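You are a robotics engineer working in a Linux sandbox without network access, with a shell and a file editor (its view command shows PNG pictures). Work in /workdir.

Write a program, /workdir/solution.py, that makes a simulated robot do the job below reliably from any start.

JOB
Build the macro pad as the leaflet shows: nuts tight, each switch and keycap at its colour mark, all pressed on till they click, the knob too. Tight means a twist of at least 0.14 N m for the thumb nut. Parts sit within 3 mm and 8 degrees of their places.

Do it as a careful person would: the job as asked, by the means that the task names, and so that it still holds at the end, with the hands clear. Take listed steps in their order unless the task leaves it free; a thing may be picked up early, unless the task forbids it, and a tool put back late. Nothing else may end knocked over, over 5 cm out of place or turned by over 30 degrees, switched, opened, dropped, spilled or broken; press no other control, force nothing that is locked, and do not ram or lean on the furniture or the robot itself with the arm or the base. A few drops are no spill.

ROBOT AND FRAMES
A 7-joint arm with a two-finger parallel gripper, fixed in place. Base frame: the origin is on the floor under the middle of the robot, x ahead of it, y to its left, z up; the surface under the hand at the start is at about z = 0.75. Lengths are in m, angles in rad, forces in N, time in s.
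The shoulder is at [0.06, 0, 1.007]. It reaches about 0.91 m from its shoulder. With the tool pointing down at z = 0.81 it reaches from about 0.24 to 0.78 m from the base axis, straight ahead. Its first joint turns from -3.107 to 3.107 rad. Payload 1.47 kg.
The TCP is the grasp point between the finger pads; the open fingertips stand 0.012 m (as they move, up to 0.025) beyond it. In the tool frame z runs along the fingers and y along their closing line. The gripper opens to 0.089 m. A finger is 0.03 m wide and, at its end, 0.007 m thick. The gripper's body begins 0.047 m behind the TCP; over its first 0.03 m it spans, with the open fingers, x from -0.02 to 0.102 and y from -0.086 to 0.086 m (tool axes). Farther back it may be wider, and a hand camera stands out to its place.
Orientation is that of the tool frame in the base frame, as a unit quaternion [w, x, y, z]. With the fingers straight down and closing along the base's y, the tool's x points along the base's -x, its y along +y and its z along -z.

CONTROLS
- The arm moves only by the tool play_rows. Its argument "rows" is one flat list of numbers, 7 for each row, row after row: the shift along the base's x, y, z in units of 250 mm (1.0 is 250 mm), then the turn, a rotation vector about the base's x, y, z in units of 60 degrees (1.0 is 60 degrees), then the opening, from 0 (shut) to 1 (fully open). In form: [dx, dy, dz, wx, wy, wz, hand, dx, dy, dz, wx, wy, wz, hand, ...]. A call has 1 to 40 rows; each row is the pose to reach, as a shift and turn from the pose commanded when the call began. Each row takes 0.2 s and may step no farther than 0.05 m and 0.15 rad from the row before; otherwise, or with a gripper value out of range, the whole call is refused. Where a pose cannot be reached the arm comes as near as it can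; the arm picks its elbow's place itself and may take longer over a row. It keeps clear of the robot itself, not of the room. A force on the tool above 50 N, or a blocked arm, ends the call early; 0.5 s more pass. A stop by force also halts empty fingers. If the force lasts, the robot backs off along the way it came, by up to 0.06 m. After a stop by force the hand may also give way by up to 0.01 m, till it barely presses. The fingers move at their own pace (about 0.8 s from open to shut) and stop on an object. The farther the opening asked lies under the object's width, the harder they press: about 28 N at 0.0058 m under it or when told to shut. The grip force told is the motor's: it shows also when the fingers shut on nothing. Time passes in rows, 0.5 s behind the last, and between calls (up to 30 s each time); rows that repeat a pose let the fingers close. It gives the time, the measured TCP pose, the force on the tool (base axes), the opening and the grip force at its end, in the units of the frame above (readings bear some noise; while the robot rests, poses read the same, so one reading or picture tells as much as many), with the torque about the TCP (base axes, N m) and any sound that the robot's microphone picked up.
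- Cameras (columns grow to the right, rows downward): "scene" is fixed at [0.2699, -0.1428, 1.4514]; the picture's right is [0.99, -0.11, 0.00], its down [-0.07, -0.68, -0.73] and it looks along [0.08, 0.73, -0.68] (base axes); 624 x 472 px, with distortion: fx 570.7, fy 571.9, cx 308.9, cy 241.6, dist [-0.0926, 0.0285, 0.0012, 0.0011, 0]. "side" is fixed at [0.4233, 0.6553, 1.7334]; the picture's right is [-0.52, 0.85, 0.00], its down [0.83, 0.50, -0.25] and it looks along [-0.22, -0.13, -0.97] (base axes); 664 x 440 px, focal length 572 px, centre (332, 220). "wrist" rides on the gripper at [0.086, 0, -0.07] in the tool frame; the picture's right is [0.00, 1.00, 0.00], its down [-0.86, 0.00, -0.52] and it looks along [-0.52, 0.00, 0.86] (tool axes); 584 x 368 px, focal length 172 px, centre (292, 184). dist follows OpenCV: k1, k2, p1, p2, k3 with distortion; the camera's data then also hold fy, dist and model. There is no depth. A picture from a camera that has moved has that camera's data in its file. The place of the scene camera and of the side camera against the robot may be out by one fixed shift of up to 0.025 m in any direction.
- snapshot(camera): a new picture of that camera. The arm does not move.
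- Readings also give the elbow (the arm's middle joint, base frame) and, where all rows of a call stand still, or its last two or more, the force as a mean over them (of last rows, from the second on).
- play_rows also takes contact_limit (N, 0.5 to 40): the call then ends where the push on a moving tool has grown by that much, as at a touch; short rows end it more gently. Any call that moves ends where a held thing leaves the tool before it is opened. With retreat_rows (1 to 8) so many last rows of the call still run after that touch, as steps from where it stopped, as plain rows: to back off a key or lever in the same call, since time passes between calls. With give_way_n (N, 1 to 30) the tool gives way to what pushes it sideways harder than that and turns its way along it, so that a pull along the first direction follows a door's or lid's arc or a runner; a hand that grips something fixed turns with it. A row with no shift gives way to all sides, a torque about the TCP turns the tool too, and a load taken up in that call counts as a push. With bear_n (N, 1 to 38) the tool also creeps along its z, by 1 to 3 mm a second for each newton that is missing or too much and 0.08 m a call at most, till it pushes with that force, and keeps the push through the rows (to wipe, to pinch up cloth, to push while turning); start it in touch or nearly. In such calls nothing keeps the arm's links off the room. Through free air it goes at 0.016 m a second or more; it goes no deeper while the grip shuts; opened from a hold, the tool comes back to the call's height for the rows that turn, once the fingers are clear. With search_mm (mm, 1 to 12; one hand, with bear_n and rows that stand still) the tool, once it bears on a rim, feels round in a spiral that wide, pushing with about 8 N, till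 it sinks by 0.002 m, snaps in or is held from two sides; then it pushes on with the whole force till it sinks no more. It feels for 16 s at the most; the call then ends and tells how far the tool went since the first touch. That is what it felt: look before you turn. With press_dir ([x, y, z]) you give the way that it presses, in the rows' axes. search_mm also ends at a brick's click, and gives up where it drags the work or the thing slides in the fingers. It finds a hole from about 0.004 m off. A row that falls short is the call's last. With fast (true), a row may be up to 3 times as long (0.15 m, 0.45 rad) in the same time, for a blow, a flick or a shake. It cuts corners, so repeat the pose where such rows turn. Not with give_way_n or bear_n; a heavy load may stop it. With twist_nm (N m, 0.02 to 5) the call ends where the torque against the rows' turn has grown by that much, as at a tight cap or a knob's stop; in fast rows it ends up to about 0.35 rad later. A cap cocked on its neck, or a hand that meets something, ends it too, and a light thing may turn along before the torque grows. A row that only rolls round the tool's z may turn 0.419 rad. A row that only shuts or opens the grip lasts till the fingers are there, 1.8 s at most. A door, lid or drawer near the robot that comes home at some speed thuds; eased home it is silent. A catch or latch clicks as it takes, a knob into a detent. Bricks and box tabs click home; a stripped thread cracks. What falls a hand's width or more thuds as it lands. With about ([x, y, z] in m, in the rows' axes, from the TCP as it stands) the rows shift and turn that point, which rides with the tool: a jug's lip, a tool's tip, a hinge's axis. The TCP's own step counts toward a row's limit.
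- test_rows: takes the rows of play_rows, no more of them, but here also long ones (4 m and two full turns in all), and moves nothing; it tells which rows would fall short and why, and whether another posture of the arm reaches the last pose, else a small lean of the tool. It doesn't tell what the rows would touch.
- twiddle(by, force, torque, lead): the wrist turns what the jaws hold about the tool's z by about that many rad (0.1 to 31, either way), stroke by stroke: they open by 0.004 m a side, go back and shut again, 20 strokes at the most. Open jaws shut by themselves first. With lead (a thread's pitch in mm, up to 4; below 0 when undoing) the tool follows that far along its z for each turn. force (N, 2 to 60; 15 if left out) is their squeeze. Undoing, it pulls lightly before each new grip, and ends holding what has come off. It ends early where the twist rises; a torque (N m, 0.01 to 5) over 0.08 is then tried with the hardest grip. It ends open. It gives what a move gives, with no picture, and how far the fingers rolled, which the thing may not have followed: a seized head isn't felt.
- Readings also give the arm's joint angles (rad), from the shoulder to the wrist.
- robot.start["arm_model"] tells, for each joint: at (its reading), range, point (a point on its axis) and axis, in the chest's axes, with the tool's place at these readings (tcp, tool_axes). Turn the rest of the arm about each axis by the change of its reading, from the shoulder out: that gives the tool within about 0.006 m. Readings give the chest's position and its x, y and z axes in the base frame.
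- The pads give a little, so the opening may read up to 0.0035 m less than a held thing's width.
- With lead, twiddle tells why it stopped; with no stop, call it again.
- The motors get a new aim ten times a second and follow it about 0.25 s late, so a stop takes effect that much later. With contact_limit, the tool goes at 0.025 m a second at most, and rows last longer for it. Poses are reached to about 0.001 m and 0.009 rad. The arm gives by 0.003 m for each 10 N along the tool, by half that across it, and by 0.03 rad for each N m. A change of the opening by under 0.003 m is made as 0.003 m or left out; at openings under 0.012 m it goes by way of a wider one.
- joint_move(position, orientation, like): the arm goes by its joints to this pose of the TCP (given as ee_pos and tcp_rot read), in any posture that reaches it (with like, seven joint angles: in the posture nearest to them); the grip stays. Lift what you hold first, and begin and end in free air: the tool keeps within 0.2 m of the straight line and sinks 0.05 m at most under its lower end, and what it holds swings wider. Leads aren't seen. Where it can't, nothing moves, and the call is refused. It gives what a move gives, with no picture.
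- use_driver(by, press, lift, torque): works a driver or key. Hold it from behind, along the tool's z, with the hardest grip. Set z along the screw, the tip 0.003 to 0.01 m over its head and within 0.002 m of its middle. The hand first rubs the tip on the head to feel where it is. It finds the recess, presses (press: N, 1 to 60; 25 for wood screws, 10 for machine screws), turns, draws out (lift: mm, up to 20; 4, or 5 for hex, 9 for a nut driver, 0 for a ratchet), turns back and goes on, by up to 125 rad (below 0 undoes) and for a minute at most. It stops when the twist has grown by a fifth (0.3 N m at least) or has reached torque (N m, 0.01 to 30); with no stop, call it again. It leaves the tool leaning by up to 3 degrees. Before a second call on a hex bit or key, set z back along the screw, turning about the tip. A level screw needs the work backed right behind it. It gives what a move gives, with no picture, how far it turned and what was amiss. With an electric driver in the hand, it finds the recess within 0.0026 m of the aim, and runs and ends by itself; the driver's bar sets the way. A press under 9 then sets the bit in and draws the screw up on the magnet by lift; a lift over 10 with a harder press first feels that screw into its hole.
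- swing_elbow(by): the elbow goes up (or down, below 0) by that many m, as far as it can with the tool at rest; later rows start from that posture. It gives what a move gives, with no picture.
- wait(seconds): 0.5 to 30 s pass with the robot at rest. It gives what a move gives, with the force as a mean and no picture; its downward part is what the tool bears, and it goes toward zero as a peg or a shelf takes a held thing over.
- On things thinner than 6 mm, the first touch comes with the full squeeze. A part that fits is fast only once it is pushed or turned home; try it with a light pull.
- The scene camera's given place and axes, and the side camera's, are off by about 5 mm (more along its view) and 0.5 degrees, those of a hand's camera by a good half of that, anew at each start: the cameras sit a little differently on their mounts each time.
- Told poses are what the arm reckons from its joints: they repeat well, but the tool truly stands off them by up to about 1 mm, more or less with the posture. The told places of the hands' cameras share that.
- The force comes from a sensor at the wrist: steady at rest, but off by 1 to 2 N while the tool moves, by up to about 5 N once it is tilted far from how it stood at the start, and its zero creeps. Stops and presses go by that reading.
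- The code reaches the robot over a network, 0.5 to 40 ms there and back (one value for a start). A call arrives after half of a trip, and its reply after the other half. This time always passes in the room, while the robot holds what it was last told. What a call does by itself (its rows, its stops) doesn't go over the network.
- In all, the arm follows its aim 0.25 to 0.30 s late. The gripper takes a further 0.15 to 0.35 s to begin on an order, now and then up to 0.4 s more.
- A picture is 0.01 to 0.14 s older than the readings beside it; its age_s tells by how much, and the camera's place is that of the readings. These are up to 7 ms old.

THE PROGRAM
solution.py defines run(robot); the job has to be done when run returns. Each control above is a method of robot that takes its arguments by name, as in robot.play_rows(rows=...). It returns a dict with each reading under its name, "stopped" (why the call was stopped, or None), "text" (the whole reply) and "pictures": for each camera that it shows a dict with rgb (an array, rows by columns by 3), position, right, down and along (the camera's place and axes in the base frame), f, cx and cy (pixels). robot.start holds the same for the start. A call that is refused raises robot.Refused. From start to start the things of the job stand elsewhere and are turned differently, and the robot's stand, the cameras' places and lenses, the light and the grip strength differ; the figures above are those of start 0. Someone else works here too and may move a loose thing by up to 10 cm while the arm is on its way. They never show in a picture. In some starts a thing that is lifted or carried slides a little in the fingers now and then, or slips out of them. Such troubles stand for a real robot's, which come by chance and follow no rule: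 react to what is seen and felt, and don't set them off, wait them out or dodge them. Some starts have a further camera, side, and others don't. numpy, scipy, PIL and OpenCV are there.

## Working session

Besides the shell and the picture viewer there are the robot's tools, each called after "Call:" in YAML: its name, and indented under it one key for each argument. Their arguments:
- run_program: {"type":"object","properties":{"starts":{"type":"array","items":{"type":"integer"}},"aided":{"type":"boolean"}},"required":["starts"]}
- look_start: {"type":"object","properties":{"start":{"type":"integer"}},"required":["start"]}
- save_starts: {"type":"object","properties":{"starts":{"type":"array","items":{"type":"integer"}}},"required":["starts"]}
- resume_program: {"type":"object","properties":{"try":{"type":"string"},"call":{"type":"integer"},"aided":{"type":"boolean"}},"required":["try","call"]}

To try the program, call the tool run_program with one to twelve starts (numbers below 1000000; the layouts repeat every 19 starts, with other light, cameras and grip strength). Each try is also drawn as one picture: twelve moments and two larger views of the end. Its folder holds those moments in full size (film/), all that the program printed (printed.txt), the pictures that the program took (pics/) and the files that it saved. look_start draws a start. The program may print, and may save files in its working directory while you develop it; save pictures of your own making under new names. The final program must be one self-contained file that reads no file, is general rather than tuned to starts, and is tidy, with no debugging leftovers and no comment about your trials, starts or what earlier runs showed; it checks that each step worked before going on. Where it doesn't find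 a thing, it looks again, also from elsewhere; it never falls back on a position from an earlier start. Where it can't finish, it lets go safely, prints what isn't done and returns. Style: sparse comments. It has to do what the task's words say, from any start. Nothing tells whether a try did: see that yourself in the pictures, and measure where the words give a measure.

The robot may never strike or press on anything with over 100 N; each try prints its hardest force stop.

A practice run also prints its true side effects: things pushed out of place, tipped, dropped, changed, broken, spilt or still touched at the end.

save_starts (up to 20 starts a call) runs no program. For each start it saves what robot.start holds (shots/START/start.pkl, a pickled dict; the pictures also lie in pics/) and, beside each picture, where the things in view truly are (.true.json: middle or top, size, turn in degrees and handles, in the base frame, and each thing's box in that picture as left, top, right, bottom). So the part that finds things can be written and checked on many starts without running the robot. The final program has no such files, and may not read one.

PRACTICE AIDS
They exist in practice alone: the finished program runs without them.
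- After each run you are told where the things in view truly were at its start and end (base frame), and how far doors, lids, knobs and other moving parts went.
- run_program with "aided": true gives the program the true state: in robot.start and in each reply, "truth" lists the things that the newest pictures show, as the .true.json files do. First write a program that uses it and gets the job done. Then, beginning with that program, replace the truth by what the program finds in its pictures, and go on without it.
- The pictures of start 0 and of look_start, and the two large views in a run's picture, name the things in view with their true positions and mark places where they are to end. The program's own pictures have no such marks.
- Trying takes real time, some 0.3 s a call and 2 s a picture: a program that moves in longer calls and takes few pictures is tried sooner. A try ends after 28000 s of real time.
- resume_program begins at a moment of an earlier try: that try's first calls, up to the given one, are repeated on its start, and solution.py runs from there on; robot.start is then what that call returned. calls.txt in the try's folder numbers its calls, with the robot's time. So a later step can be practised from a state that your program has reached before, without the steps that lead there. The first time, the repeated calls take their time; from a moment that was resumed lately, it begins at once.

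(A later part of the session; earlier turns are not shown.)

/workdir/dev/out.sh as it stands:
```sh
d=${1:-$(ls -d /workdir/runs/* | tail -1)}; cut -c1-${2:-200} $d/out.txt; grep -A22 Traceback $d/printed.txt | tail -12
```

```bash
cd /workdir && cat src/h_bench.py src/g_eyes.py
```

```text
# ---------------------------------------------------------------- finding, taking and setting down

class Thing:
    """A part of the kit. Its foot is to end at (x, y, z) mm on the base, after sliding down by `travel`."""

    def __init__(self, kind, x, y, z, travel):
        self.kind, self.flat, self.travel = kind, isinstance(kind, Layer), travel * MM
        self.foot = np.zeros(3) if self.flat else -UP * kind.height / 2
        self.seat = Pose(np.eye(3), np.array([x, y, z]) * MM - self.foot)
        self.pose, self.built, self.pressed, self.failed, self.tries = None, False, False, [], 0


class Bench(Station):
    def __init__(self, robot, things):
        super().__init__(robot)
        self.things, self.base, self.parts_area = things, None, None

    def others(self, thing):
        return [other for other in self.things if other is not thing and other.pose is not None]

    def relief(self, thing, margin=0.0, counts=lambda loose: True, guessed=()):
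        known = [solid for other in self.others(thing) if other.built or counts(other) for solid in solids_of(other.kind, other.pose)]
        return Relief(self.mat, [*known, *guessed, *solids(BASE_BLOCKS, self.base)], margin)

    def crowding(self, thing, spots):
        """How closely other things stand round the spots, from 0 to 4."""
        return sum(self.relief(thing, margin)(spots) > self.mat.p[2] + MM for margin in (0.014, 0.02, 0.026, 0.034))

    def survey(self):
        views = self.get_bearings()
        for attempt in range(3):
            for thing in self.things:
                if thing.flat:
                    merit, pose = find_layer(thing.kind, views, self.mat)
                    thing.pose = pose if merit > 0.3 else None
                    note(thing.kind.name, merit, pose)
            layers = [thing.pose for thing in self.others(None)]
            merit, self.base = find_base(views, self.mat, layers)
            note("base", merit, self.base)
            if merit > 0.3:
                break
            views = self.sweep(0.1, 0.02 * attempt)
        else:
            raise Stuck("the base isn't found")
        small = [thing for thing in self.things if not thing.flat]
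        found = find_parts(views, Relief(self.mat), [thing.kind for thing in small],
                           lambda point: any(on_layer(pose, point) for pose in layers + [self.base]))
        for kind, pose in found:
            next(thing for thing in small if thing.kind is kind and thing.pose is None).pose = pose
        xs = [self.mat.local(pose.p)[0] for _, pose in found] or [0.0, 0.2]
        self.parts_area = max(min(xs), 0.03 - MAT_SIZE[0] / 2) + 0.02, min(max(xs), MAT_SIZE[0] / 2 - 0.035)
        note("missing", [thing.kind.name for thing in self.things if thing.pose is None])

    def occupied(self, thing, point):
        return any(np.linalg.norm(point - other.pose.p) < 7 * MM for other in self.others(thing)
                   if not other.flat and (other.built or other.kind is thing.kind))

    def confirm(self, thing, views, guess, lenient=False):
        """Takes the thing's pose from close pictures, if they show it near the guess. A toppled part shows but faintly."""
        kind = thing.kind
        if thing.flat:
            pose = either_way(kind, views, fit_layer(kind, views, guess))
            for rival in self.guesses(thing, views) if score(kind.shape, views, pose) < 0.65 else ():
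                if np.linalg.norm(rival.p - guess.p) < 0.05 and score(kind.shape, views, rival) > score(kind.shape, views, pose) + 0.05:
                    pose = rival
            merit = min(score(kind.shape, views, pose), score(kind.details, views, pose) + 0.15)
            note("confirm", kind.name, merit, pose)
            if merit < 0.4:
                return False
            pose = pose.shifted(UP * max(0, -Relief(self.mat).gap(pose.at(kind.hull))))
            sunk = -self.relief(thing).gap(pose.at(kind.hull))
            pose = pose.shifted(UP * sunk * (0 < sunk < 2 * MM and np.linalg.norm(pose.p - self.base.p) > 0.03))
        else:
            relief = self.relief(thing, -2 * MM)
            merit, pose = fit_part(kind, views, guess.p, relief)
            if merit < 0.6:
                merit, pose = max((merit, pose), fit_part(kind, views, pose.p, relief), key=lambda fit: fit[0])
            note("confirm", kind.name, merit, pose, *[score(BORE, views, pose)] * (kind is KNOB))
            if merit < (0.34 if lenient and (kind is KNOB or pose.tilt > TOPPLED) else 0.45) or self.occupied(thing, pose.p):
                return False
            for twin in self.things:
                if twin.kind is not kind and kind.square and twin.kind.colour == kind.colour and not twin.built:
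                    rival, where = fit_part(twin.kind, views, pose.p, self.relief(twin, -2 * MM) if twin.pose is None else Relief(self.mat))
                    if rival > merit:
                        note("twin", rival)
                        thing.pose, twin.pose = twin.pose, where
                        return False
            # a knob on its top shows its bore; else the two ends of a round part look alike
            if kind is KNOB and pose.tilt < TOPPLED:
                pose = pose.turned_over() if score(BORE, views, pose) > 0.2 else pose
            elif not kind.square and pose.R[:, 2] @ (thing.pose or guess).R[:, 2] < 0:
                pose = pose.turned_over()
            if not kind.square and pose.tilt < 0.3 and np.linalg.norm((self.base @ thing.seat).local(pose.p)[:2]) < 3 * MM:
                pose = refine(kind.shape, views, Pose(self.base.R, pose.p), FREE * (1, 1, 1, 0, 0, 0), reaches=(2, 1.5))
                thing.pose = pose
                return True
            leaning = refine(kind.looks(pose), views, pose, FREE * (1, 1, 1, 0.5, 0.5, kind.square), reaches=(1.5, 1.5))
            doubt = 0.15 if relief.even(pose.p) or kind is KNOB else 0.03
            if leaning.tilt > UPRIGHT and score(kind.looks(pose), views, leaning, kind.colour) > merit + doubt:
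                pose = leaning
            sink = pose.at(thing.foot)[2] - relief(pose.p)
            if pose.tilt < UPRIGHT and sink < 4 * MM and relief(pose.p) < self.mat.p[2] + MM:
                pose = refine(kind.shape, views, pose.shifted(-sink * UP), FLAT * (1, 1, 1, 1, 1, kind.square), reaches=(2, 1.5))
        thing.pose = pose
        return True

    def guesses(self, thing, views):
        if not thing.flat:
            return [pose for _, pose in find_parts(views, self.relief(thing, -2 * MM), [thing.kind] * 4, lambda point: self.occupied(thing, point))]
        results = sorted((find_layer(thing.kind, views, self.mat, height) for height in (5 * MM, 22 * MM)), key=lambda result: -result[0])
        return [pose for merit, pose in results if merit > 0.25]

    def locate(self, thing):
        """Looks where the thing was last, then round that place, then over the whole desk."""
        views = []
        if thing.pose is not None:
            views = self.inspect(thing.pose.p, thing.tries)
            if self.confirm(thing, views, thing.pose, thing.pose.tilt > TOPPLED and not thing.failed):
                return
        for look, sweep in enumerate((None, (0.135, -0.02), (0.1, -0.1), (0.1, 0.07), (0.12, -0.04))):
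            views = self.sweep(*sweep) if sweep else views
            for guess in self.guesses(thing, views) if views else ():
                note("search", thing.kind.name, guess)
                if self.confirm(thing, self.inspect(guess.p, thing.tries + look), guess, look == 4):
                    return
        raise Stuck(f"the {thing.kind.name} isn't found")

    def let_go(self, room=6 * MM):
        """Opens a little and draws the fingers back along their length."""
        arm = self.arm
        arm.set_grip(arm.opening + room)
        arm.shift(-0.02 * arm.aim.R[:, 2], step=0.007)
        self.rise()

    def pushes(self, thing):
        """Ways to push a part with the back of the shut fingers, as (cost, tool at the start, shift)."""
        middle, points, hand = thing.pose.p, thing.pose.at(thing.kind.shape.points), hand_points(0, 0)
        tight, fixed = self.relief(thing, 1.5 * MM), self.relief(thing, 1.5 * MM, lambda loose: False)
        ways = np.array([level(angle) for angle in np.radians(range(0, 360, 15))])
        for way, crowd in zip(ways, self.crowding(thing, middle + 0.02 * ways)):
            behind = middle + way * (((points - middle) @ way).min() - 0.016) + UP * (points[:, 2].min() + 3 * MM + tip_depth(0) - middle[2])
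            for yaw in heading(way) + np.array([0.5, -0.5]) * np.pi:
                for aside in np.array([0, 8, -8]) * MM:
                    tool = Pose(pointing_down(yaw), behind + aside * level(yaw))
                    moving = np.r_[tool.at(hand), middle + 0.6 * (points - middle)]
                    if (reachable(tool) and clear_of_backdrop(self.mat, tool) and tight.gap(tool.at(hand)) > 0
                            and all(fixed.gap(moving + way * gone) > 0 for gone in (0.008, 0.016, 0.024))):
                        cost = crowd + 60 * abs(aside) + 0.1 * abs(wrist_roll(tool)) + 5 * np.linalg.norm(middle + 0.02 * way - self.mat.p)
                        yield cost, tool, 0.024 * way

    def make_room(self, thing):
        """Sets a loose neighbour of a hemmed-in part aside, or else pushes the part toward free room."""
        neighbours = [other for other in self.others(thing) if not other.built and np.linalg.norm(other.pose.p - thing.pose.p) < 0.04]
        for other in sorted(neighbours, key=lambda other: np.linalg.norm(other.pose.p - thing.pose.p)):
            self.locate(other)
            if self.set_aside(other):
                return
        _, tool, shift = min(self.pushes(thing), key=lambda push: push[0], default=(0, None, None))
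        note("nudge", tool, shift)
        if tool and self.go(tool, grip=0):
            self.arm.shift(shift, step=0.003, contact_limit=4)
            thing.pose = thing.pose.shifted(0.85 * (self.arm.pose.p - tool.p))
            self.arm.shift(-0.2 * shift)
            for other in neighbours:
                self.locate(other)

    def choose_grasp(self, thing, wanted=(0, 0)):
        grasps = layer_grasps(thing.kind, thing.pose, bool(thing.failed)) if thing.flat else part_grasps(thing.kind, thing.pose, wanted)
        # a layer that hasn't been seen may lie right under this one
        under = [(thing.pose, np.array([LENGTH, WIDTH]) / 2, 0) for other in self.things if thing.flat and other.flat and other.pose is None]
        return best_grasp(grasps, self.relief(thing, 1.2 * MM, guessed=under), self.relief(thing, 3.5 * MM), thing.failed)

    def set_aside(self, thing):
        grasp = self.choose_grasp(thing)
        taken = grasp is not None and self.take(thing, grasp)
        if taken:
            self.set_down()
        return taken

    def take(self, thing, grasp):
        """Grips the thing. False where it missed."""
        arm, kind = self.arm, thing.kind
        note("grasp", grasp.ready, grasp.cost, grasp.hold(grasp.tool), grasp.width, grasp.opening, thing.pose.inverse() @ grasp.tool)
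        if not self.go(grasp.tool.shifted(-0.026 * grasp.tool.R[:, 2]), grip=grasp.opening):
            thing.failed.append(grasp.tool)
            return False
        view, grasp.unloaded, shape = self.look(), arm.force, kind.looks(thing.pose)
        pose = refine(shape, [view], thing.pose, np.array([2 * MM, 2 * MM, 0, 0, 0, 0.02 * (kind not in (NUT, KNOB))]))
        note("hover", score(shape, [view], pose, kind.colour), thing.pose.inverse() @ pose)
        if score(shape, [view], pose, kind.colour) < 0.15:
            return False
        tool, thing.pose = pose @ thing.pose.inverse() @ grasp.tool, pose
        tips = fingertips(grasp.opening, grasp.opening)
        dip = tip_depth(grasp.width) - tip_depth(grasp.opening)
        gap = self.relief(thing, -1.5 * MM).gap(tool.at(tips))
        if gap < dip + 1.6 * MM:
            # a thin hold: take the height from a touch on the support
            if not arm.move(tool.shifted(UP * 3 * MM), tool.shifted(-UP * (gap + 2.5 * MM)), step=0.003, rest=1, contact_limit=3):
                note("touched", arm.pose.p - tool.p, gap)
                if abs(arm.pose.p[2] + gap - tool.p[2]) < 3 * MM:
                    thing.pose = pose = pose.shifted(UP * (arm.pose.p[2] + gap - tool.p[2]))
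                    tool = Pose(tool.R, (*tool.p[:2], arm.pose.p[2] + gap))
                    arm.shift(UP * (gap - 1.3 * MM * thing.flat))
        else:
            arm.move(tool, rest=1, contact_limit=4)
        short = (tool.p - arm.pose.p) @ tool.R[:, 2]
        if short < 2 * MM or grasp.hold(grasp.tool.shifted(-short * tool.R[:, 2])) > 0.25:
            # the fingertips dip as they close, so round a wide thing they close no farther than a full squeeze needs
            arm.set_grip(grasp.width - 9 * MM if grasp.width > 0.03 else 0)
            note("gripped", arm.opening, arm.force, short)
            if abs(arm.opening - grasp.width) < (3 if grasp.ready else 5) * MM:
                self.load, self.held, arm.holding = thing, arm.pose.inverse() @ pose, arm.opening
                self.held = self.held.shifted(EY * ((tool.inverse() @ pose).p[1] - self.held.p[1]))
                if not thing.flat:
                    self.held.R = squared(kind, self.held.R)
                return True
            arm.set_grip(grasp.opening)
        note("missed", short)
        thing.failed.append(tool)
        arm.shift(-0.02 * tool.R[:, 2])
        return False

    def measure_load(self, view):
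        """Takes the load's pose in the fingers from a picture. False if it isn't seen near where it was."""
        kind, tool = self.load.kind, self.arm.pose
        guess = tool @ self.held
        shape = kind.looks(guess)
        if self.load.flat:
            pose = fit_layer(kind, [view], guess, 0.8)
        else:
            sight, fits = unit(guess.p - view.camera.p), []

            def unlikely(R, p):
                return 15 * np.linalg.norm(p - guess.p, axis=1) + 25 * abs((p - guess.p) @ sight)

            for rock, doubt in ((0, 0), (0.15, 0.12)):
                spread = np.array([2 * MM, 0, 1.5 * MM, 0, rock, 0])
                pose = evolve(shape, [view], guess.R[None], guess.p[None], spread, kind.colour, unlikely, tool.R, keep=12, brood=16)[0]
                pose = refine(shape, [view], pose, spread / 5 + (0, 0.3 * MM, 0, 0, 0, 0), tool.R, (1.5, 1.5))
                fits.append((score(shape, [view], pose, kind.colour) - doubt - unlikely(None, pose.p[None])[0], pose))
            pose = max(fits, key=lambda fit: fit[0])[1]
        merit = score(shape, [view], pose, kind.colour)
        note("in hand", merit, Pose(tool.R.T @ pose.R @ guess.R.T @ tool.R, (pose.p - guess.p) @ tool.R))
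        if merit > 0.3:
            self.held = tool.inverse() @ pose
        return merit > 0.3

    def places_for_part(self, thing):
        """Tool poses that stand the load on a free patch of the mat, or tip it toward standing."""
        top = self.held.R[:, 2]
        pitch = wrap(np.arctan2(top[0], -top[2]) - 0.8) + 0.8
        tips = pitch > -TOPPLED and abs(top[1]) < 0.8
        spots = plane_grid(self.mat, self.parts_area, (-0.09, 0.1), 0.01).reshape(-1, 3)
        crowd = self.crowding(thing, spots)
        for spot, near in zip(spots[crowd < 4], crowd[crowd < 4]):
            for roll in np.arange(-3, 4) * 0.6:
                R = pointing_down(azimuth(spot) + roll, np.clip(pitch, -0.25, 1.1) if tips else 0)
                turned = abs(roll) if tips else 5 * abs(wrap(heading(R @ top) - azimuth(spot)))
                cost = np.linalg.norm(spot - self.arm.aim.p) + 0.15 * near + 0.02 * turned + 0.1 * (np.linalg.norm(spot - SHOULDER) > 0.7)
                yield cost, Pose(R, spot - R @ self.held.p)

    def places_for_layer(self, thing):
        """Tool poses that lay the load level where an upright hand reaches it, on the mat or aslant on other layers."""
        small, whole, now = self.relief(thing, 0.014, lambda loose: not loose.flat), self.relief(thing), self.arm.aim @ self.held
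        fingers = box_corners(np.linspace(-20, 20, 5) * MM, np.outer((-1, 1), WIDTH / 2 + np.linspace(2, 13, 4) * MM).ravel(), (0,))
        for spot in plane_grid(self.mat, (-0.36, 0.3), (-0.1, 0.101), 0.0125).reshape(-1, 3):
            for yaw in self.mat.yaw + wrap(now.yaw - self.mat.yaw, np.pi) * np.array([1, 0.5, 0]):
                pose = Pose.flat(*spot, now.yaw + wrap(yaw - now.yaw, np.pi))
                points = pose.at(thing.kind.hull)
                if small(points).max() < spot[2] + MM and spare_reach(Pose(pointing_down(0), spot + 0.03 * UP)) > 0.01:
                    under = whole(points)
                    flush = any(abs(wrap(other.pose.yaw - yaw, np.pi)) < 0.15 and abs(other.pose.local(spot)[1]) < 0.01
                                for other in self.others(thing) if other.flat)
                    hemmed = whole(pose.at(fingers)).max() > under.max() + 0.5 * MM
                    again = thing.tries > 0 and np.linalg.norm((spot - thing.pose.p)[:2]) < 0.02
                    cost = np.linalg.norm(spot - now.p) + 30 * (under.max() - under.mean()) + 0.3 * (hemmed + again)
                    cost += flush + ramp(self.mat.local(points)[:, 1].min(), -0.1, -0.13)
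                    yield cost, pose @ self.held.inverse()

    def set_down(self):
        arm, thing = self.arm, self.load
        self.rise()
        self.measure_load(self.look())
        relief, points = self.relief(thing, 2 * MM), self.held.at(thing.kind.hull)
        hand, tried = np.r_[hand_points(arm.opening + 6 * MM, arm.opening), WRIST], []
        for _, tool in sorted((self.places_for_layer if thing.flat else self.places_for_part)(thing), key=lambda place: place[0]):
            gaps = relief.gap(tool.at(points)), relief.gap(tool.at(hand))
            tool = tool.shifted(-min(gaps) * UP)
            untried = all(np.linalg.norm(tool.p - spot) > 0.04 for spot in tried)
            if gaps[0] < gaps[1] + 8 * MM and reachable(tool) and clear_of_backdrop(self.mat, tool) and untried:
                note("set down", tool)
                tried.append(tool.p)
                if self.go(tool.shifted(0.012 * UP)):
                    arm.move(tool.shifted(-6 * MM * UP), step=0.003, contact_limit=2.5)
                if arm.pose.p[2] < tool.p[2] + 9 * MM or len(tried) > 2:
                    break
        else:
            arm.shift(-UP * (relief.gap(arm.aim.at(np.r_[points, hand])) + 6 * MM), step=0.003, contact_limit=2.5)
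        thing.pose = arm.pose @ self.held
        self.let_go(9 * MM)


# ---------------------------------------------------------------- looking round

DESK_HEIGHT = 0.75
TRAVEL = 0.048


class Stuck(Exception):
    pass


class Station:
    """The arm and its camera at the mat. `load` is the thing in the fingers and `held` its pose in the tool frame."""

    def __init__(self, robot):
        self.robot, self.arm = robot, Arm(robot)
        self.mount, self.gain = Pose(np.eye(3), np.zeros(3)), np.ones(3)
        self.mat = self.load = self.held = None

    def adopt(self, view, masked=True):
        view.camera, view.rgb, view.cache = view.told @ self.mount, (view.raw * self.gain).astype(np.float32), {}
        view.free[2:-2, 2:-2] = 1
        if masked:
            view.hide_gripper()
        return view

    def look(self, masked=True):
        return self.adopt(View(self.robot.snapshot(camera="wrist")["pictures"]["wrist"], self.arm.opening), masked)

    def spread(self, opening):
        return self.arm.grip if self.arm.holding else opening

    def lowest_points(self):
        points = hand_points(0.02, 0.02)
        return np.r_[points, self.held.at(self.load.kind.hull)] if self.arm.holding else points

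    def aloft(self, tool):
        """The pose, raised till the hand and its load pass over everything on the mat."""
        return tool.shifted(UP * max(0, self.mat.p[2] + TRAVEL - tool.at(self.lowest_points())[:, 2].min()))

    def rise(self):
        top = self.aloft(self.arm.aim)
        if top.p[2] > self.arm.aim.p[2] + 2 * MM:
            self.arm.fly(top, step=0.012, rest=0)

    def straighten(self):
        """Near the robot the upper arm twists away, and a steep lean flips the wrist. Both later run a joint onto its stop."""
        arm = self.arm
        if abs(arm.joints[2]) > 1.0 or (arm.joints[5] < 0 and not arm.holding):
            x, y, _ = self.mat.local(arm.aim.p)
            clear = within_reach(Pose(arm.aim.R, self.mat.at((x, min(y, -0.02), 0.18))), 0.03)
            note("twisted", np.array(arm.joints))
            arm.fly(clear)
            arm.unwind(clear if arm.holding else within_reach(Pose(pointing_down(tool_yaw(clear.R)), clear.p), 0.03))
            note("untwisted", np.array(arm.joints))

    def go(self, *targets, grip=None):
        """Up, across and down to the last target. False if something was met."""
        self.rise()
        self.straighten()
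        tops = [self.aloft(target) for target in targets]
        if not self.arm.fly(*tops, grip=grip):
            note("fly stopped", self.arm.stopped)
            return False
        return tops[-1].p[2] < targets[-1].p[2] + MM or self.arm.move(targets[-1], contact_limit=5, rest=1)

    def over(self, point, yaw, height=0.0, pitch=0.0):
        """The tool pose that puts the camera straight over a point."""
        R = pointing_down(yaw, pitch)
        return self.aloft(Pose(R, (*(point - R @ CAMERA_IN_TOOL.p)[:2], self.mat.p[2] + height)))

    def sweep(self, height=0.135, y=-0.02):
        """Pictures of the whole mat, going out with the camera one way and coming back with it the other way."""
        views = []
        for yaw, stops in ((np.pi, (0.2, 0.06, -0.08, -0.22, -0.36)), (0, (-0.2, -0.06, 0.08, 0.22, 0.36))):
            for x in stops:
                self.go(self.over(self.mat.at((x, y, 0)), self.mat.yaw + yaw, height), grip=self.spread(FULL_OPEN))
                views.append(self.look())
        return views

    def inspect(self, point, variant=0):
        """Two close pictures of a place. The hand leans out toward a far one."""
        out, views = azimuth(point), []
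        aside, beyond = ((0.027, 0.02), (0.035, -0.01), (0.02, 0.035), (0.04, 0.01))[variant % 4]
        for side in (1, -1) if wrist_roll(self.arm.aim) > 0 else (-1, 1):
            for roll, pitch in ((0.9, 0), (0.6, 0.25), (0.45, 0.5)):
                eye = point + aside * side * level(out + np.pi / 2) + (beyond - 0.1 * pitch) * level(out)
                tool = self.over(eye, out + side * roll, pitch=pitch)
                if spare_reach(tool) > 0:
                    break
            while not clear_of_backdrop(self.mat, tool):
                tool = tool.shifted(0.01 * (UP - self.mat.R[:, 1]))
            self.go(tool, grip=self.spread(0.05))
            views.append(self.look())
        return views

    def tune_camera(self, views):
        """Takes the camera's true mount and colour cast from pictures of the mat and of the fingers."""
        fingers = []
        for opening in (FULL_OPEN, 0.04):
            self.arm.fly(self.over(self.mat.at((0.22, -0.03, 0)), self.mat.yaw, 0.09), grip=opening, rest=4)
            fingers.append(self.look(masked=False))
        self.mount = calibrate(views, fingers, self.mat.shifted(-3 * MM * UP))
        patch = plane_grid(self.mat, (-0.05, 0.3), (-0.1, 0.04), 4 * MM)
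        self.gain = self.gain * 100 / np.median(np.concatenate([rgb[seen] for rgb, seen in (view.from_above(patch) for view in views)]), 0)
        return [self.adopt(view) for view in views]

    def get_bearings(self):
        """Finds the mat and returns pictures of it."""
        start = self.robot.start["pictures"]
        views = [self.adopt(View(start["wrist"], self.arm.opening))]
        for _ in range(3):
            self.mat = find_mat([View(start["scene"])] + views, DESK_HEIGHT + MAT_SIZE[2])
            note("mat", self.mat)
            self.arm.unwind(within_reach(self.over(self.mat.at((0.1, -0.02, 0)), self.mat.yaw + np.pi, 0.24)))
            views = self.tune_camera(self.sweep())
            self.mat = fit_mat(views, self.mat)
            note("mat", self.mat, score(MAT_OUTLINE, views, self.mat), self.mount)
            if score(MAT_OUTLINE, views, self.mat) > 0.35:
                return views
        raise Stuck("the mat isn't found")
```

```bash
cd /workdir && bash dev/out.sh runs/058_start229 170 | grep -v "  #" | awk -F/ '{ if ($1+0>=760 || $0 ~ /^--/) print }' | head -150
```

```text
-- circuit board call 36 104s
-- circuit board call 48 117s
-- spacer call 75 138s
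-- switch plate call 102 160s
-- switch plate call 142 210s
-- thumb nut call 171 233s
-- thumb nut call 253 388s
-- red switch call 389 605s
-- orange switch call 420 657s
-- yellow switch call 455 704s
-- green switch call 487 756s
-- blue switch call 515 797s
-- purple switch call 547 832s
-- red keycap call 578 881s
-- orange keycap call 602 903s
-- yellow keycap call 623 930s
-- green keycap call 646 953s
-- green keycap call 659 964s
-- green keycap call 682 988s
-- green keycap call 704 1008s
-- blue keycap call 728 1035s
-- purple keycap call 751 1056s
761/133 gripped 18.4m [0.5 -0.1 -0.1] -0.1m
766/134 pad 0.76 0.45 [-0.1 0 0]y-0.0t[0 0]
766/134 in hand 0.71 [-1.4 -0.1 -1.2]y-0.0t[0 0]
772/134 search -0.5m [0 -0.3 -6.6]mm True stopped in row 10: it sank and bears again, or is held from two sides;
774/134 BUILT purple keycap
-- knob call 774 1073s
778/136 confirm knob 0.44 [511.1 224.4 762.3]y-60.4t[16.5 -16.8] -9.5m
778/136 search knob [511.1 224.4 762.4]y-59.7t[16.4 -16.9]
782/138 confirm knob 0.44 [511.1 224.5 762.4]y1.8t[16.2 -17.2] 16.1m
782/138 search knob [479.6 662.9 765.1]y-119.8t[-13 -12.3]
786/140 confirm knob 0.35 [484.1 664 760.5]y119.4t[-36.3 71.5] 0.75
786/140 search knob [415.2 591.4 761.8]y0.0t[0 0]
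790/142 confirm knob 0.13 [429.7 593.8 769.4]y62.1t[37.2 42.9] 0.11
811/152 search knob [622.4 590.5 761.4]y120.4t[-26.8 47.2]
815/154 confirm knob 0.36 [627.4 590.4 766.2]y124.7t[-45.6 57.8] 0.76
815/154 search knob [653.8 548.6 761.6]y122.4t[-29.8 29.8]
819/156 confirm knob 0.35 [663 553.6 763.1]y-24.9t[-59.2 49.8]v 0.80
840/166 search knob [511.1 224.2 762.1]y-124.1t[16.3 -16.5]
844/168 confirm knob 0.41 [511.4 224.5 762.1]y-60.0t[16.6 -17.4] -8.9m
865/178 search knob [669.6 563.3 759.5]y150.9t[-38.1 40.8]
869/180 confirm knob 0.30 [672.4 568.9 763.8]y-149.8t[68.4 42.7]v 0.87
869/180 search knob [478.7 669.4 759.6]y119.5t[-20.6 57.6]
873/182 confirm knob 0.28 [481.8 665.9 757.3]y119.9t[-37.1 64.6] 0.64
873/182 search knob [683.2 550.6 760]y116.7t[-36.2 35.7]
877/184 confirm knob 0.22 [689.5 548.7 760.1]y-34.4t[-66.5 44.6]v 0.0m
877/184 search knob [693.9 466.1 760.5]y-179.7t[-62.3 1.7]
881/186 confirm knob 0.33 [699.8 467.9 759.2]y179.3t[-76.9 6.8] 0.23
902/196 search knob [108.2 623 760.5]y-55.1t[43.3 -42.5]
906/198 confirm knob 0.34 [104.5 622.3 761.4]y-57.1t[47.3 -53.7] 0.53
906/198 grasp False 8.54 0.92 21.8m 31.8m [-5.5 11.7 10.3]y-64.8t[-72.6 -34.1]v
909/199 hover 8.1m [-1.8 -0.5 -1.1]y0.0t[0 -0]
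-- knob call 909 1143s
914/201 confirm knob 0.35 [104.5 618 758.9]y-40.1t[60.8 -49.9] 0.48
914/201 grasp False 8.24 0.92 22.0m 32.0m [-0.9 14.1 11]y-86.5t[-78.5 -4.8]v
918/202 hover 80.9m [-0.4 -0.5 2.5]y-0.0t[-0 0]
-- knob call 918 1148s
923/204 confirm knob 0.31 [101.5 625.1 760.5]y-53.4t[50.4 -50.6] 0.60
923/204 search knob [453.1 694.8 759.7]y120.2t[-6.1 17.9]
927/206 confirm knob 0.22 [449.3 697.7 754.9]y-58.5t[48.4 -71.4] 0.77
927/206 search knob [476.2 755.3 764.3]y59.5t[1.7 16.8]
931/208 confirm knob 0.28 [476.2 756.2 756.1]y148.9t[-69.9 46.6] 0.0m
931/208 search knob [464.2 744.2 759.1]y119.7t[-6.1 17.6]
935/210 confirm knob 0.30 [458.8 745.3 760]y-30.9t[-76.1 45.4]v 0.46
935/210 search knob [423.6 699.4 769.8]y53.5t[-4.9 17.3]
939/212 confirm knob 0.42 [425.6 707.5 759.5]y-51.4t[57 -60.9] 0.71
960/222 search knob [453.4 588.5 799.2]y0.0t[0 0]
964/224 confirm knob 0.32 [464.1 593.1 798]y-126.2t[-40.3 -41.2] 0.24
964/224 search knob [778 362.9 760.8]y-149.7t[-68.5 -38.1]
968/226 confirm knob 0.28 [778.3 367.9 758.5]y51.6t[43.4 34.9] 63.9m
989/236 search knob [511.2 224.5 762.1]y-59.4t[16.6 -17.6]
993/238 confirm knob 0.44 [509.7 223.3 760.3]y0.0t[0 0] 4.6m
993/238 search knob [708.3 211.2 758.7]y-63.3t[-46.4 65.4]v
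997/240 confirm knob 0.29 [711.2 219.1 761.1]y-27.3t[61.5 -45.2] 0.50
1019/250 search knob [789.2 440.8 762.7]y151.1t[-41.7 33.5]
1023/252 confirm knob 0.29 [796.9 443.1 761.2]y-72.1t[-55.3 58.6]v 0.54
1023/252 search knob [668.2 562.7 761.6]y150.8t[-41.8 35.3]
1027/254 confirm knob 0.14 [677 574 764]y-151.4t[71.2 42.8]v 0.0m
1027/254 search knob [479 668.8 760.1]y118.7t[-21.3 58.2]
1031/256 confirm knob 0.25 [484.1 661.4 758.5]y120.8t[-29.5 64.6] 0.66
1031/256 search knob [648.2 577.1 767.2]y-175.3t[-67.3 -21.5]
1035/258 confirm knob 0.25 [644.3 574.9 759.4]y0.0t[0 0] 23.8m
1056/268 search knob [279.9 428.1 763.3]y-28.7t[42.8 -42.7]
1060/270 confirm knob 0.22 [283 420.9 756.7]y148.6t[68.7 -40.7]v 0.28
1060/270 search knob [511 224.7 762]y-59.9t[17.8 -17]
1064/272 confirm knob 0.44 [511.2 224.4 762.2]y-59.9t[16.7 -17.3] 7.8m
1064/272 grasp False 8.00 0.79 22.0m 32.0m [-2 7.3 17]y105.3t[-23.2 -6.4]v
1067/273 hover 0.52 [-0.3 0.2 -0.1]y0.0t[0 -0]
1068/273 touched [-0.2 0 -0.2]mm 0.7m
1070/273 gripped 21.6m [-0.1 -0.3 -0.4] -0.6m
1073/274 in hand 0.50 [0.1 0 0.1]y0.0t[0 0]
1073/274 set down [544.4 261.8 783.7]y28.4t[-6.8 12.6]v
-- knob call 1079 1229s
1083/276 confirm knob 0.70 [542.7 260.5 763.4]y0.0t[0 0] -32.5m
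1083/276 grasp True 0.0m 0.63 22.0m 32.0m [0 0 22.3]y90.0t[0 0]v
1086/277 hover 0.58 [-0.4 -0.7 0]y0.0t[0 0]
1088/277 gripped 22.0m [0 -0.2 -0.3] -0.2m
1093/278 pad 0.75 0.35 [0.1 0.1 0]y-0.1t[0 0]
1093/278 in hand 0.63 [1.1 0.1 0.9]y-0.0t[0 -0]
1097/278 search -2.6m [-2 1.2 -13.1]mm False stopped in row 10: it sank and bears again, or is held from two sides;
1098/278 bear -5.1m True
1101/278 BUILT knob
```

```bash
cd /workdir && ls runs/058_start229 | head -30; ls runs/058_start229/pics | wc -l; cat dev/k1.py; cat runs/058_start229/printed.txt | tail -5; bash dev/out.sh runs/058_start229 170 | grep -v "  #" | head -20
```

```text
calls.txt
ck_102.pkl
ck_1079.pkl
ck_142.pkl
ck_171.pkl
ck_253.pkl
ck_36.pkl
ck_389.pkl
ck_420.pkl
ck_455.pkl
ck_48.pkl
ck_487.pkl
ck_515.pkl
ck_547.pkl
ck_578.pkl
ck_602.pkl
ck_623.pkl
ck_646.pkl
ck_659.pkl
ck_682.pkl
ck_704.pkl
ck_728.pkl
ck_75.pkl
ck_751.pkl
ck_774.pkl
ck_909.pkl
ck_918.pkl
film
film.png
out.txt
562
from data import *
from harness import *
def views_of(run,ck):
    job,n=restore(f'/workdir/runs/{run}/ck_{ck}.pkl'); L,V=load(f'/workdir/runs/{run}')
    return job,[job.adopt(v) for v in V]
if __name__=='__main__':
    ims=[]
    for run,ck,ids,c in (('032_start13',627,(109,110,111,112),(.5577,.3404,.764)),('032_start18',826,(138,139,140,141),(.6195,.3663,.7647)),('032_start2',906,(164,165,166,167),(.404,.235,.764))):
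        job,V=views_of(run,ck)
        for i in ids:
            cc=c if i!=ids[-1] else V[i].tool.at((0,0,0.018))
            ims.append(crop(V[i],cc,half=45,S=4,gamma=0.55))
    mont(ims,'/workdir/v/m.png',4,1.0,list(range(12)))
0/0 mat [428 492 756]y-45.0t[0 0]
27/12 mat [428.7 498.4 755.3]y-45.0t[0 0] 0.74 [-4.3 2.1 -4.2]y0.5t[-0.3 0.1]
27/12 circuit board 0.73 [254.2 667.5 761.6]y143.0t[1.6 3.3]
27/12 spacer 0.88 [225.7 578.3 763.2]y-45.0t[-0.8 0.6]
27/12 switch plate 32.4m [567 305.2 764.3]y-166.9t[13.5 -0.5]
27/12 base 0.88 [531.1 515.8 755.3]y-45.0t[0 0]
27/12 missing ['switch plate']
36/16 pad 0.75 0.59 [-0.9 0.1 0]y0.0t[0 0]
36/16 bases [530 517 754.4]y-44.9t[0 0] [531.5 515.6 755]y-45.0t[0 0] 0.29
-- circuit board call 36 104s
40/18 confirm circuit board 0.79 [253.2 667.9 761.9]y143.1t[2.3 2.4]
40/18 grasp True 0.84 0.35 54.0m 64.0m [7.5 0 26]y180.0t[0 16]v
43/19 hover 0.79 [-0.1 -0.1 0]y-0.0t[-0 0]
45/19 gripped 54.0m [0.1 0.1 0] -0.2m
48/19 SLIPPED [429 518.3 770.4]y-86.1t[-0.8 -0.1]
-- circuit board call 48 117s
52/21 confirm circuit board 0.76 [434.3 528.2 769.8]y-86.8t[-1 -1.3]
52/21 grasp True 0.84 0.35 54.0m 64.0m [7.5 0 26]y180.0t[-0 16]v
55/22 hover 0.74 [-0.1 -0.1 0]y0.1t[0 0]
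57/22 gripped 54.0m [0 -0.2 0] -0.1m
```

```bash
cd /workdir && cat src/e_parts.py
```

```text
# ---------------------------------------------------------------- the parts (drawn in mm)

LENGTH, WIDTH = 232 * MM, 54 * MM
HOLES = np.array([(-101, 8, 0), (101, 8, 0)]) * MM
HALF_TURN = Pose.flat(0, 0, 0, np.pi)
PITCH = 22.5
KEYS = [-72.5 + PITCH * i for i in range(6)]
SHAFT, MARKS = 72, -18
# heights over the underside of the base
BASE_TOP, PLATE_TOP, STUD_TOP, SHAFT_TOP = 14, 22, 29.4, 33


class Kind:
    """A small part, with its frame at its middle. The fingertips stay `floor` over its foot;
    `blocks` (x, y, top, half length, half width, rounding) cover it as seen from above."""

    def __init__(self, name, colour, shape, height, width, square, floor, blocks, underside=None):
        self.name, self.colour, self.square = name, colour, square
        self.height, self.width, self.floor = height * MM, width * MM, floor * MM
        self.shape, self.underside = shape.lowered(self.height / 2), (underside or shape).lowered(self.height / 2)
        self.hull = self.shape.points[::3].astype(float)
        self.blocks = np.array(blocks) * MM - (0, 0, self.height / 2, 0, 0, 0)

    def looks(self, pose):
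        return self.underside if pose.tilt > 1.9 else self.shape


def keycap(colour):
    top = 10.9
    legends = {"red": [circle(6.8, top, sides=12)], "orange": [rect(6.6, 6.6, top)], "yellow": [circle(8.6, top, sides=4)],
               "green": [cross(9.6, 2.4, top)], "blue": [circle(9, top, sides=12), circle(4, top, sides=8)],
               "purple": [rect(8.6, 8.6, top), rect(4.4, 4.4, top)]}
    shape = loft([rect(17.5, 17.5, 0), rect(17.5, 17.5, 4.3), rect(13.4, 13.4, top)], 2.5, 0.3, 1)
    shape = sum((decal(ring, 2) for ring in legends[colour]), shape)
    return Kind(colour + " keycap", colour, shape, top, 18, True, 0.8, [(0, 0, top, 9, 9, 0)])


def switch(colour):
    foot = rect(13.6, 13.6, 0)
    body = [row for a, b in zip(foot, np.roll(foot, -1, 0)) for row in edge_rows(a, b, unit(unit(a + b) - 0.3 * UP), 0 * UP, 2.5 * MM, 0, 0)]
    housing = [rect(15.5, 15.5, 4.8), rect(15.5, 15.5, 9.7), rect(12.6, 12.6, 11.6)]
    shape = loft(housing, 2.5, 0.3, 1) + Shape(body) + decal(cross(4.1, 1.3, 15.4), 2)
    underside = loft(housing, 2.5, 0.3, 1, foot=False) + loft([rect(13, 13, 0), rect(14, 14, 1.5), rect(14, 14, 4.8)], 2.5, 0.25)
    return Kind(colour + " switch", colour, shape, 15.4, 15.6, True, 5.6, [(0, 0, 11.6, 7.8, 7.8, 0), (0, 0, 15.4, 0, 0, 2.5)], underside)


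KEYCAPS, SWITCHES = {c: keycap(c) for c in COLOURS}, {c: switch(c) for c in COLOURS}
NUT = Kind("thumb nut", "brass", loft([circle(21.5, 0), circle(21.5, 10.6)], 3, 0.7, 1)
           + decal(circle(6.3, 10.6, sides=12), 2) + decal(circle(6.3, 0, sides=12), 2, -UP), 10.6, 21.6, False, 2, [(0, 0, 10.6, 0, 0, 11)])
# the knob's side mirrors what it stands on, so its top counts twice
KNOB = Kind("knob", None, loft([circle(22, 0), circle(22, 15), circle(20.3, 16)], 3, 0.7, 0) + decal(circle(21.4, 16), 3),
            16, 22, False, 5, [(0, 0, 16, 0, 0, 11)])
BORE = decal(circle(7.3, 8, sides=12), 2)


class Layer:
    """A flat part. Its frame lies at the middle of its underside, with the stud holes toward +y.
    `strips` (middle, width) are what the fingers can close on."""

    colour = None

    def __init__(self, name, thickness, rings=(), window=(), blocks=(), strips=()):
        self.name, self.thickness = name, thickness * MM
        holes = Shape([row for hole in HOLES for row in decal(circle(6.7, thickness, hole[:2] / MM, 12), 2).rows])
        self.lopsided = sum((decal(ring, 4) for ring in rings), holes)
        self.details = sum((decal(ring, 4) for ring in window), self.lopsided)
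        self.shape = self.details + decal(rect(LENGTH / MM, WIDTH / MM, thickness), 5)
        self.hull = box_corners(np.linspace(-0.5, 0.5, 24) * LENGTH, np.linspace(-0.5, 0.5, 7) * WIDTH, (0,))
        self.blocks = np.array([(0, 0, thickness, LENGTH / 2 / MM, WIDTH / 2 / MM, 0), *blocks]) * MM
        self.strips = np.array([(0, WIDTH / MM), *strips]) * MM

    def looks(self, pose):
        return self.shape


BOARD = Layer("circuit board", 2, [rect(11.9, 11.9, 5.1, (SHAFT, 0))], blocks=[(SHAFT, 0, 5.5, 6, 6, 0), (SHAFT, 0, 19, 0, 0, 3)])
SPACER = Layer("spacer", 4, window=[rect(171.8, 23.6, 4)], strips=[(-19.4, 15.2), (19.4, 15.2)])
PLATE = Layer("switch plate", 2, [circle(7.7, 2, (SHAFT, 0), 12)] + [rect(14.8, 14.8, 2, (x, 0)) for x in KEYS]
              + [rect(16, 7, 2, (x, MARKS)) for x in KEYS])
BASE = loft([rect(230.5, 53.2, z, (0, 0.35)) for z in (2, 13)], 5, 1)
STUDS = Shape([row for x, y, _ in HOLES / MM
               for row in loft([circle(d, z, (x, y), 12) for d, z in ((4.4, 13), (4.4, 29), (3, 30))], 1.5, 0.3).rows])
BASE_BLOCKS = np.array([(0, 0, BASE_TOP, 116, 27, 0)] + [(x, y, STUD_TOP, 0, 0, 2.5) for x, y, _ in HOLES / MM]) * MM
MAT_OUTLINE = decal(rect(MAT_SIZE[0] / MM, MAT_SIZE[1] / MM, 0), 8)


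def solids(blocks, pose):
    """Blocks as (frame of the top face, half sizes, rounding)."""
    return [(pose @ Pose.flat(*block[:3], 0), block[3:5], block[5]) for block in blocks]


def solids_of(kind, pose):
    if isinstance(kind, Layer) or pose.tilt < 0.15:
        return solids(kind.blocks, pose)
    frame = Pose.flat(*pose.p, heading(min(pose.R.T, key=lambda axis: abs(axis[2]))))
    points = frame.local(pose.at(kind.shape.points))
    low, high = points.min(0), points.max(0)
    return solids(np.array([[*(low + high)[:2] / 2, high[2], *(high - low)[:2] / 2, 0]]), frame)


class Relief:
    """The heights of the known things on the desk, each grown sideways by `margin`."""

    CORNER, SIZE = np.array([-0.7, -0.3]), np.array([1400, 700])

    def __init__(self, mat, things=(), margin=0.0):
        self.mat = mat
        self.z = np.full(self.SIZE[::-1], mat.p[2] - MAT_SIZE[2])
        for top, half, rounding in [(mat, np.array(MAT_SIZE[:2]) / 2, 0), *things]:
            cells = self.cells(top.at(box_corners(*np.outer(half + rounding + margin + MM, (-1, 1)), (0,))))
            (x0, y0), (x1, y1) = cells.min(0), cells.max(0) + 1
            gx, gy = np.meshgrid(np.arange(x0, x1) * MM + self.CORNER[0], np.arange(y0, y1) * MM + self.CORNER[1])
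            d = mat.at(np.dstack([gx, gy, 0 * gx])) - top.p
            d[..., 2] = -d[..., :2] @ top.R[:2, 2] / top.R[2, 2]
            out = abs(d @ top.R[:, :2]) - half
            inside = np.linalg.norm(np.maximum(out, 0), axis=2) + np.minimum(out.max(2), 0) <= rounding + margin
            patch = self.z[y0:y1, x0:x1]
            patch[inside] = np.maximum(patch, top.p[2] + d[..., 2])[inside]

    def cells(self, points):
        return np.clip(np.round((self.mat.local(points)[..., :2] - self.CORNER) / MM).astype(int), 0, self.SIZE - 1)

    def __call__(self, points):
        cells = self.cells(points)
        return self.z[cells[..., 1], cells[..., 0]]

    def even(self, point):
        return np.ptp(self(point + box_corners(*[np.linspace(-15, 15, 7) * MM] * 2, (0,)))) < MM

    def gap(self, points):
        return (points[..., 2] - self(points)).min(-1)


# ---------------------------------------------------------------- finding them

def nearest_views(views, point, count):
    def merit(view):
        seen = lookup(view.free, view.project(point + 0.012 * np.array([EX, EY, -EX, -EY])))
        return float(seen.mean()) / np.linalg.norm(view.camera.p - point)

    return [view for view in sorted(views, key=merit, reverse=True)[:count] if merit(view) > 0]


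def overhead(views, grid, paint):
    """The weighted mean over the pictures of paint(view), seen from straight above."""
    total, weights = 0, 0
    for view in views:
        uv = view.project(grid)
        weight = (lookup(view.free, uv) > 0.99) / ((grid - view.camera.p) ** 2).sum(2) ** 2
        total, weights = total + lookup(paint(view), uv) * weight, weights + weight
    return (total / np.maximum(weights, 1e-6)).astype(np.float32), weights > 0


def peaks(image, radius, count, floor):
    image, found = image.copy(), []
    while len(found) < count and image.max() > floor:
        row, column = np.unravel_index(image.argmax(), image.shape)
        found.append((row, column))
        cv2.circle(image, (int(column), int(row)), radius, -1e9, -1)
    return found


DESK = (-0.48, 0.48), (-0.18, 0.22)


def colour_spots(views, relief, colour, count):
    grid = plane_grid(relief.mat, *DESK, 2 * MM)
    grid[..., 2] = relief(grid) + 6 * MM
    share, _ = overhead(views, grid, lambda view: colour_share(view, colour))
    core, wide = cv2.GaussianBlur(share, (0, 0), 2.2), cv2.GaussianBlur(share, (0, 0), 8)
    return [grid[spot] for spot in peaks(core - 1.4 * wide, 8, count, 0.07)]


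def round_spots(views, mat, radius, heights, count):
    """Where the pictures agree on a level circle of that radius."""
    step, best, places = MM, 0, 0
    gx, gy = np.meshgrid(*[np.arange(-16, 17)] * 2)
    ring, angle = np.exp(-0.5 * (np.hypot(gx, gy) - radius / step) ** 2), 2 * np.arctan2(gy, gx)
    for height in heights:
        grid = plane_grid(mat.shifted(height * UP), *DESK, step)
        total, weights = 0, 1e-6
        for view in views:
            rgb, seen = view.from_above(grid)
            grey = cv2.GaussianBlur(np.log(rgb.mean(2) + 30), (0, 0), 0.8)
            dx, dy = (cv2.Sobel(grey, -1, *order, ksize=1, scale=0.5) for order in ((1, 0), (0, 1)))
            norm = dx * dx + dy * dy + 0.015 ** 2
            weight = cv2.erode(seen.astype(np.float32), np.ones((9, 9))) / ((grid - view.camera.p) ** 2).sum(2) ** 2
            total, weights = total + np.array([dx * dx - dy * dy, 2 * dx * dy]) / norm * weight, weights + weight
        found = sum(correlate(part / weights, (ring * wave(angle) / ring.sum()).astype(np.float32)) for part, wave in zip(total, (np.cos, np.sin)))
        places, best = np.where((found > best)[..., None], grid, places), np.maximum(found, best)
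    return [places[spot] for spot in peaks(best, 14, count, 0.08)]


def fit_part(kind, views, near, relief, span=4 * MM):
    """The best pose of a loose part near a point, and its score. It may stand, lean, or lie on its side or top."""
    spins = np.radians(np.arange(0, 90, 15)) if kind.square else [0.0]
    unpropped = 0.15 * (relief.even(near) or kind is KNOB)

    def floating(R, p):
        gap = relief.gap(np.einsum("hij,nj->hni", R, kind.hull) + p[:, None])
        leans = (0.6 < R[:, 2, 2]) & (R[:, 2, 2] < 0.9999)
        return np.minimum(0.3, 30 * np.maximum(0, -gap - 2.5 * MM)) + np.minimum(0.1, 10 * np.maximum(0, gap - 3 * MM)) + unpropped * leans

    def leaning(tilts, count, spins):
        ways = 2 * np.pi * np.arange(count) / count
        return [turn(level(way) * tilt) @ turn(UP * (spin + way)) for tilt in tilts for way in ways for spin in spins]

    families = [(leaning([0], 1, spins), 0.0, 0.0), (leaning([0.4], 6, spins[::2]), 0.25, 0.03), (leaning([1.0, 1.45], 12, [0.0]), 0.25, 0.06)]
    if kind.colour in COLOURS:
        families.append((leaning([np.pi], 1, spins) + leaning([2.6], 12, [0.0]), 0.2, 0.1))
    shifts = box_corners(*[(-span, 0, span)] * 2, (0,))
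    results = []
    for turns, give, doubt in families:
        R = np.repeat(turns, len(shifts), 0)
        p = np.tile(shifts, (len(turns), 1)) + near
        p[:, 2] -= relief.gap(np.einsum("hij,nj->hni", R, kind.hull) + p[:, None])
        spread = np.array([2.5 * MM, 2.5 * MM, 2 * MM, give, give, 0.2 * kind.square])
        shape = kind.looks(Pose(R[0], p[0]))
        pose = evolve(shape, views, R, p, spread, kind.colour, floating, keep=12)[0]
        pose = refine(shape, views, pose, FREE * (1, 1, 1, give > 0, give > 0, kind.square), reaches=(2, 1.5))
        if kind in SWITCHES.values() and abs(pose.R[2, 2]) > 0.7:
            # a switch shows a bright stem, or else its dark underside
            end = pose.at(box_corners((-MM, MM), (-MM, MM), (np.sign(pose.R[2, 2]) * kind.height / 2,)))
            doubt += 0.2 * (all(view.from_above(end)[0].max() < 80 for view in views) == (pose.R[2, 2] > 0))
        results.append((score(shape, views, pose, kind.colour) - doubt - floating(pose.R[None], pose.p[None])[0], pose))
    return max(results, key=lambda result: result[0])


def fit_mat(views, rough):
    shifts = box_corners(*[np.arange(-21, 22, 3) * MM] * 2, (0,))
    R = np.array([turn(UP * yaw) @ rough.R for yaw in np.radians(np.arange(-3, 3.1, 1))])
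    pose = evolve(MAT_OUTLINE, views, np.repeat(R, len(shifts), 0), np.tile(shifts, (len(R), 1)) + rough.p, np.array([3, 3, 2, 0, 0, 10]) * MM)[0]
    return refine(MAT_OUTLINE, views, pose, FREE * (1, 1, 1, 0, 0, 1))


def find_parts(views, relief, wanted, taken):
    """A pose for each entry of the wanted kinds that the pictures show, as (kind, pose) pairs, the likeliest first."""
    options = []
    for colour in {kind.colour for kind in wanted}:
        spots = colour_spots(views, relief, colour, 5) if colour else round_spots(views, relief.mat, 10.5 * MM, (16 * MM, 11 * MM), 24)
        for spot in spots:
            near = nearest_views(views, spot, 4)
            for kind in {kind for kind in wanted if kind.colour == colour} if near else ():
                if colour or plainness(near[0], spot) > 0.6 and not taken(spot):
                    merit, pose = fit_part(kind, near, spot, relief)
                    options.append((merit, kind, pose))
    found, wanted = [], list(wanted)
    for merit, kind, pose in sorted(options, key=lambda option: (option[1] is KNOB, -option[0])):
        if kind in wanted and merit > 0.25 and not taken(pose.p) and all(np.linalg.norm(pose.p - other.p) > 0.013 for _, other in found):
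            wanted.remove(kind)
            found.append((kind, pose))
    return found


def plainness(view, point):
    """The share of colourless pixels round a point."""
    patch = point + box_corners(*[np.linspace(-5, 5, 5) * MM] * 2, (0,))
    return float(np.mean(hue_sat(view.from_above(patch)[0][None])[1] < 0.3))


def on_layer(pose, points, margin=0.0):
    return (abs(pose.local(points)[..., :2]) < (LENGTH / 2 + margin, WIDTH / 2 + margin)).all(-1)


def whiteness(view):
    _, sat, value = hue_sat(view.rgb)
    return ramp(sat, 0.3, 0.2) * ramp(value, 115, 150)


def layer_guesses(layer, views, frame):
    """Rough level poses of a layer, from its colours seen from above."""
    step, size = 3 * MM, 91
    grid = plane_grid(frame, (-0.6, 0.6), (-0.25, 0.25), step)

    def bar(length, width, yaw, centre=(0, 0)):
        return bar_kernel(size, length, width, yaw, step, centre)

    def contrast(inner, outer):
        return inner / inner.sum() - outer / outer.sum()

    if layer is PLATE:
        images = [overhead(views, grid, lambda view: colour_share(view, colour))[0] for colour in COLOURS]
    else:
        images = [overhead(views, grid, whiteness if layer is SPACER else lambda view: colour_share(view, "board"))[0]]
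    guesses = []
    for yaw in np.radians(np.arange(0, 360 if layer is PLATE else 180, 3)):
        if layer is PLATE:
            marks = [bar(0.016, 0.007, yaw, (x * MM, MARKS * MM)) for x in KEYS]
            kernels = [contrast(mark, bar(0.14, 0.03, yaw, (-0.016, -0.012)) - mark) / 6 for mark in marks]
        else:
            body = bar(LENGTH, WIDTH, yaw) - bar(0.172, 0.023, yaw) * (layer is SPACER)
            kernels = [contrast(body, bar(LENGTH + 0.02, WIDTH + 0.02, yaw) - body)]
        fit = sum(correlate(image, kernel) for image, kernel in zip(images, kernels))
        spot = np.unravel_index(fit.argmax(), fit.shape)
        guesses.append((fit[spot], Pose.flat(*grid[spot], frame.yaw + yaw)))
    kept = []
    for _, pose in sorted(guesses, key=lambda guess: -guess[0]):
        if all(np.linalg.norm(pose.p - other.p) > 0.02 or abs(wrap(pose.yaw - other.yaw)) > 0.2 for other in kept):
            kept.append(pose)
    return kept[:2]


def fit_layer(layer, views, guess, spread=1.0):
    rng = np.random.default_rng(0)
    spread = spread * np.array([4 * MM, 4 * MM, 4 * MM, 0.15, 0.03, 0.02])
    steps = rng.normal(size=(300, 6)) * spread * rng.uniform(0, 1, (300, 1))
    R, p = guess.R @ turn(steps[:, 3:]), guess.p + steps[:, :3] @ guess.R.T
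    pose = evolve(layer.shape, views, R, p, spread * 0.7, axes=guess.R, keep=16)[0]
    return refine(layer.shape, views, pose, FREE)


def in_step(layer, views, pose):
    """Refines a pose. The keys' openings repeat, so it may be whole keys out."""
    fits = {keys: refine(layer.shape, views, pose @ Pose.flat(keys * PITCH * MM, 0, 0, 0), FREE) for keys in range(-2, 3)}
    return fits[max(fits, key=lambda keys: score(layer.shape, views, fits[keys]) - 0.02 * abs(keys))]


def either_way(layer, views, pose):
    """The pose or its half turn, whichever puts the holes where they show."""
    return max((in_step(layer, views, way) for way in (pose, pose @ HALF_TURN)), key=lambda way: score(layer.lopsided, views, way))


def find_layer(layer, views, mat, height=9 * MM):
    results = []
    for guess in layer_guesses(layer, views, mat.shifted(height * UP)):
        near = nearest_views(views, guess.p, 5) or views
        pose = either_way(layer, near, fit_layer(layer, near, guess))
        results.append((score(layer.shape, near, pose), pose))
    return max(results, key=lambda result: result[0])


def find_base(views, mat, layers):
    """The block with the two studs: a bar of the layers' size that is none of them."""
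    step = 2 * MM
    grid = plane_grid(mat.shifted(BASE_TOP * MM * UP), (-0.45, 0.45), (-0.2, 0.2), step)
    gx, gy = np.gradient(cv2.GaussianBlur(overhead(views, grid, lambda view: np.log(view.rgb.mean(2) + 30))[0], (0, 0), 0.7))[::-1]
    norm = gx * gx + gy * gy + 0.02 ** 2
    field = np.array([gx * gx - gy * gy, 2 * gx * gy]) / norm
    for pose in layers:
        field[:, on_layer(pose, grid, 8 * MM)] = 0
    guesses = []
    for yaw in np.radians(np.arange(-90, 90, 2)):
        ky, kx = np.gradient(cv2.GaussianBlur(bar_kernel(131, LENGTH, WIDTH, yaw, step), (0, 0), 0.8))
        fit = correlate(field[0], kx * kx - ky * ky) + correlate(field[1], 2 * kx * ky)
        fit[(abs(mat.local(grid)[..., :2]) > np.array(MAT_SIZE[:2]) / 2 - 0.02).any(2)] = 0
        guesses += [(fit[spot], Pose.flat(*grid[spot][:2], mat.p[2], mat.yaw + yaw)) for spot in peaks(fit, 15, 2, 0)]
    results = []
    for _, guess in sorted(guesses, key=lambda guess: -guess[0])[:4]:
        near = nearest_views(views, guess.p, 6)
        rough = evolve(BASE, near, guess.R[None], guess.p[None], np.array([3, 3, 0, 0, 0, 15]) * MM, brood=16, keep=12)[0]
        # the outline alone also fits some way off, between the block's foot and the mat's edge
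        for aside in np.arange(-6, 7, 3) * MM:
            pose = refine(BASE, near, rough @ Pose.flat(0, aside, 0, 0), FLAT, reaches=(2, 1.5, 1.5))
            results += [(score(BASE, near, pose) + score(STUDS, near, way), way) for way in (pose, pose @ HALF_TURN)]
    return max(results, key=lambda result: result[0])
```

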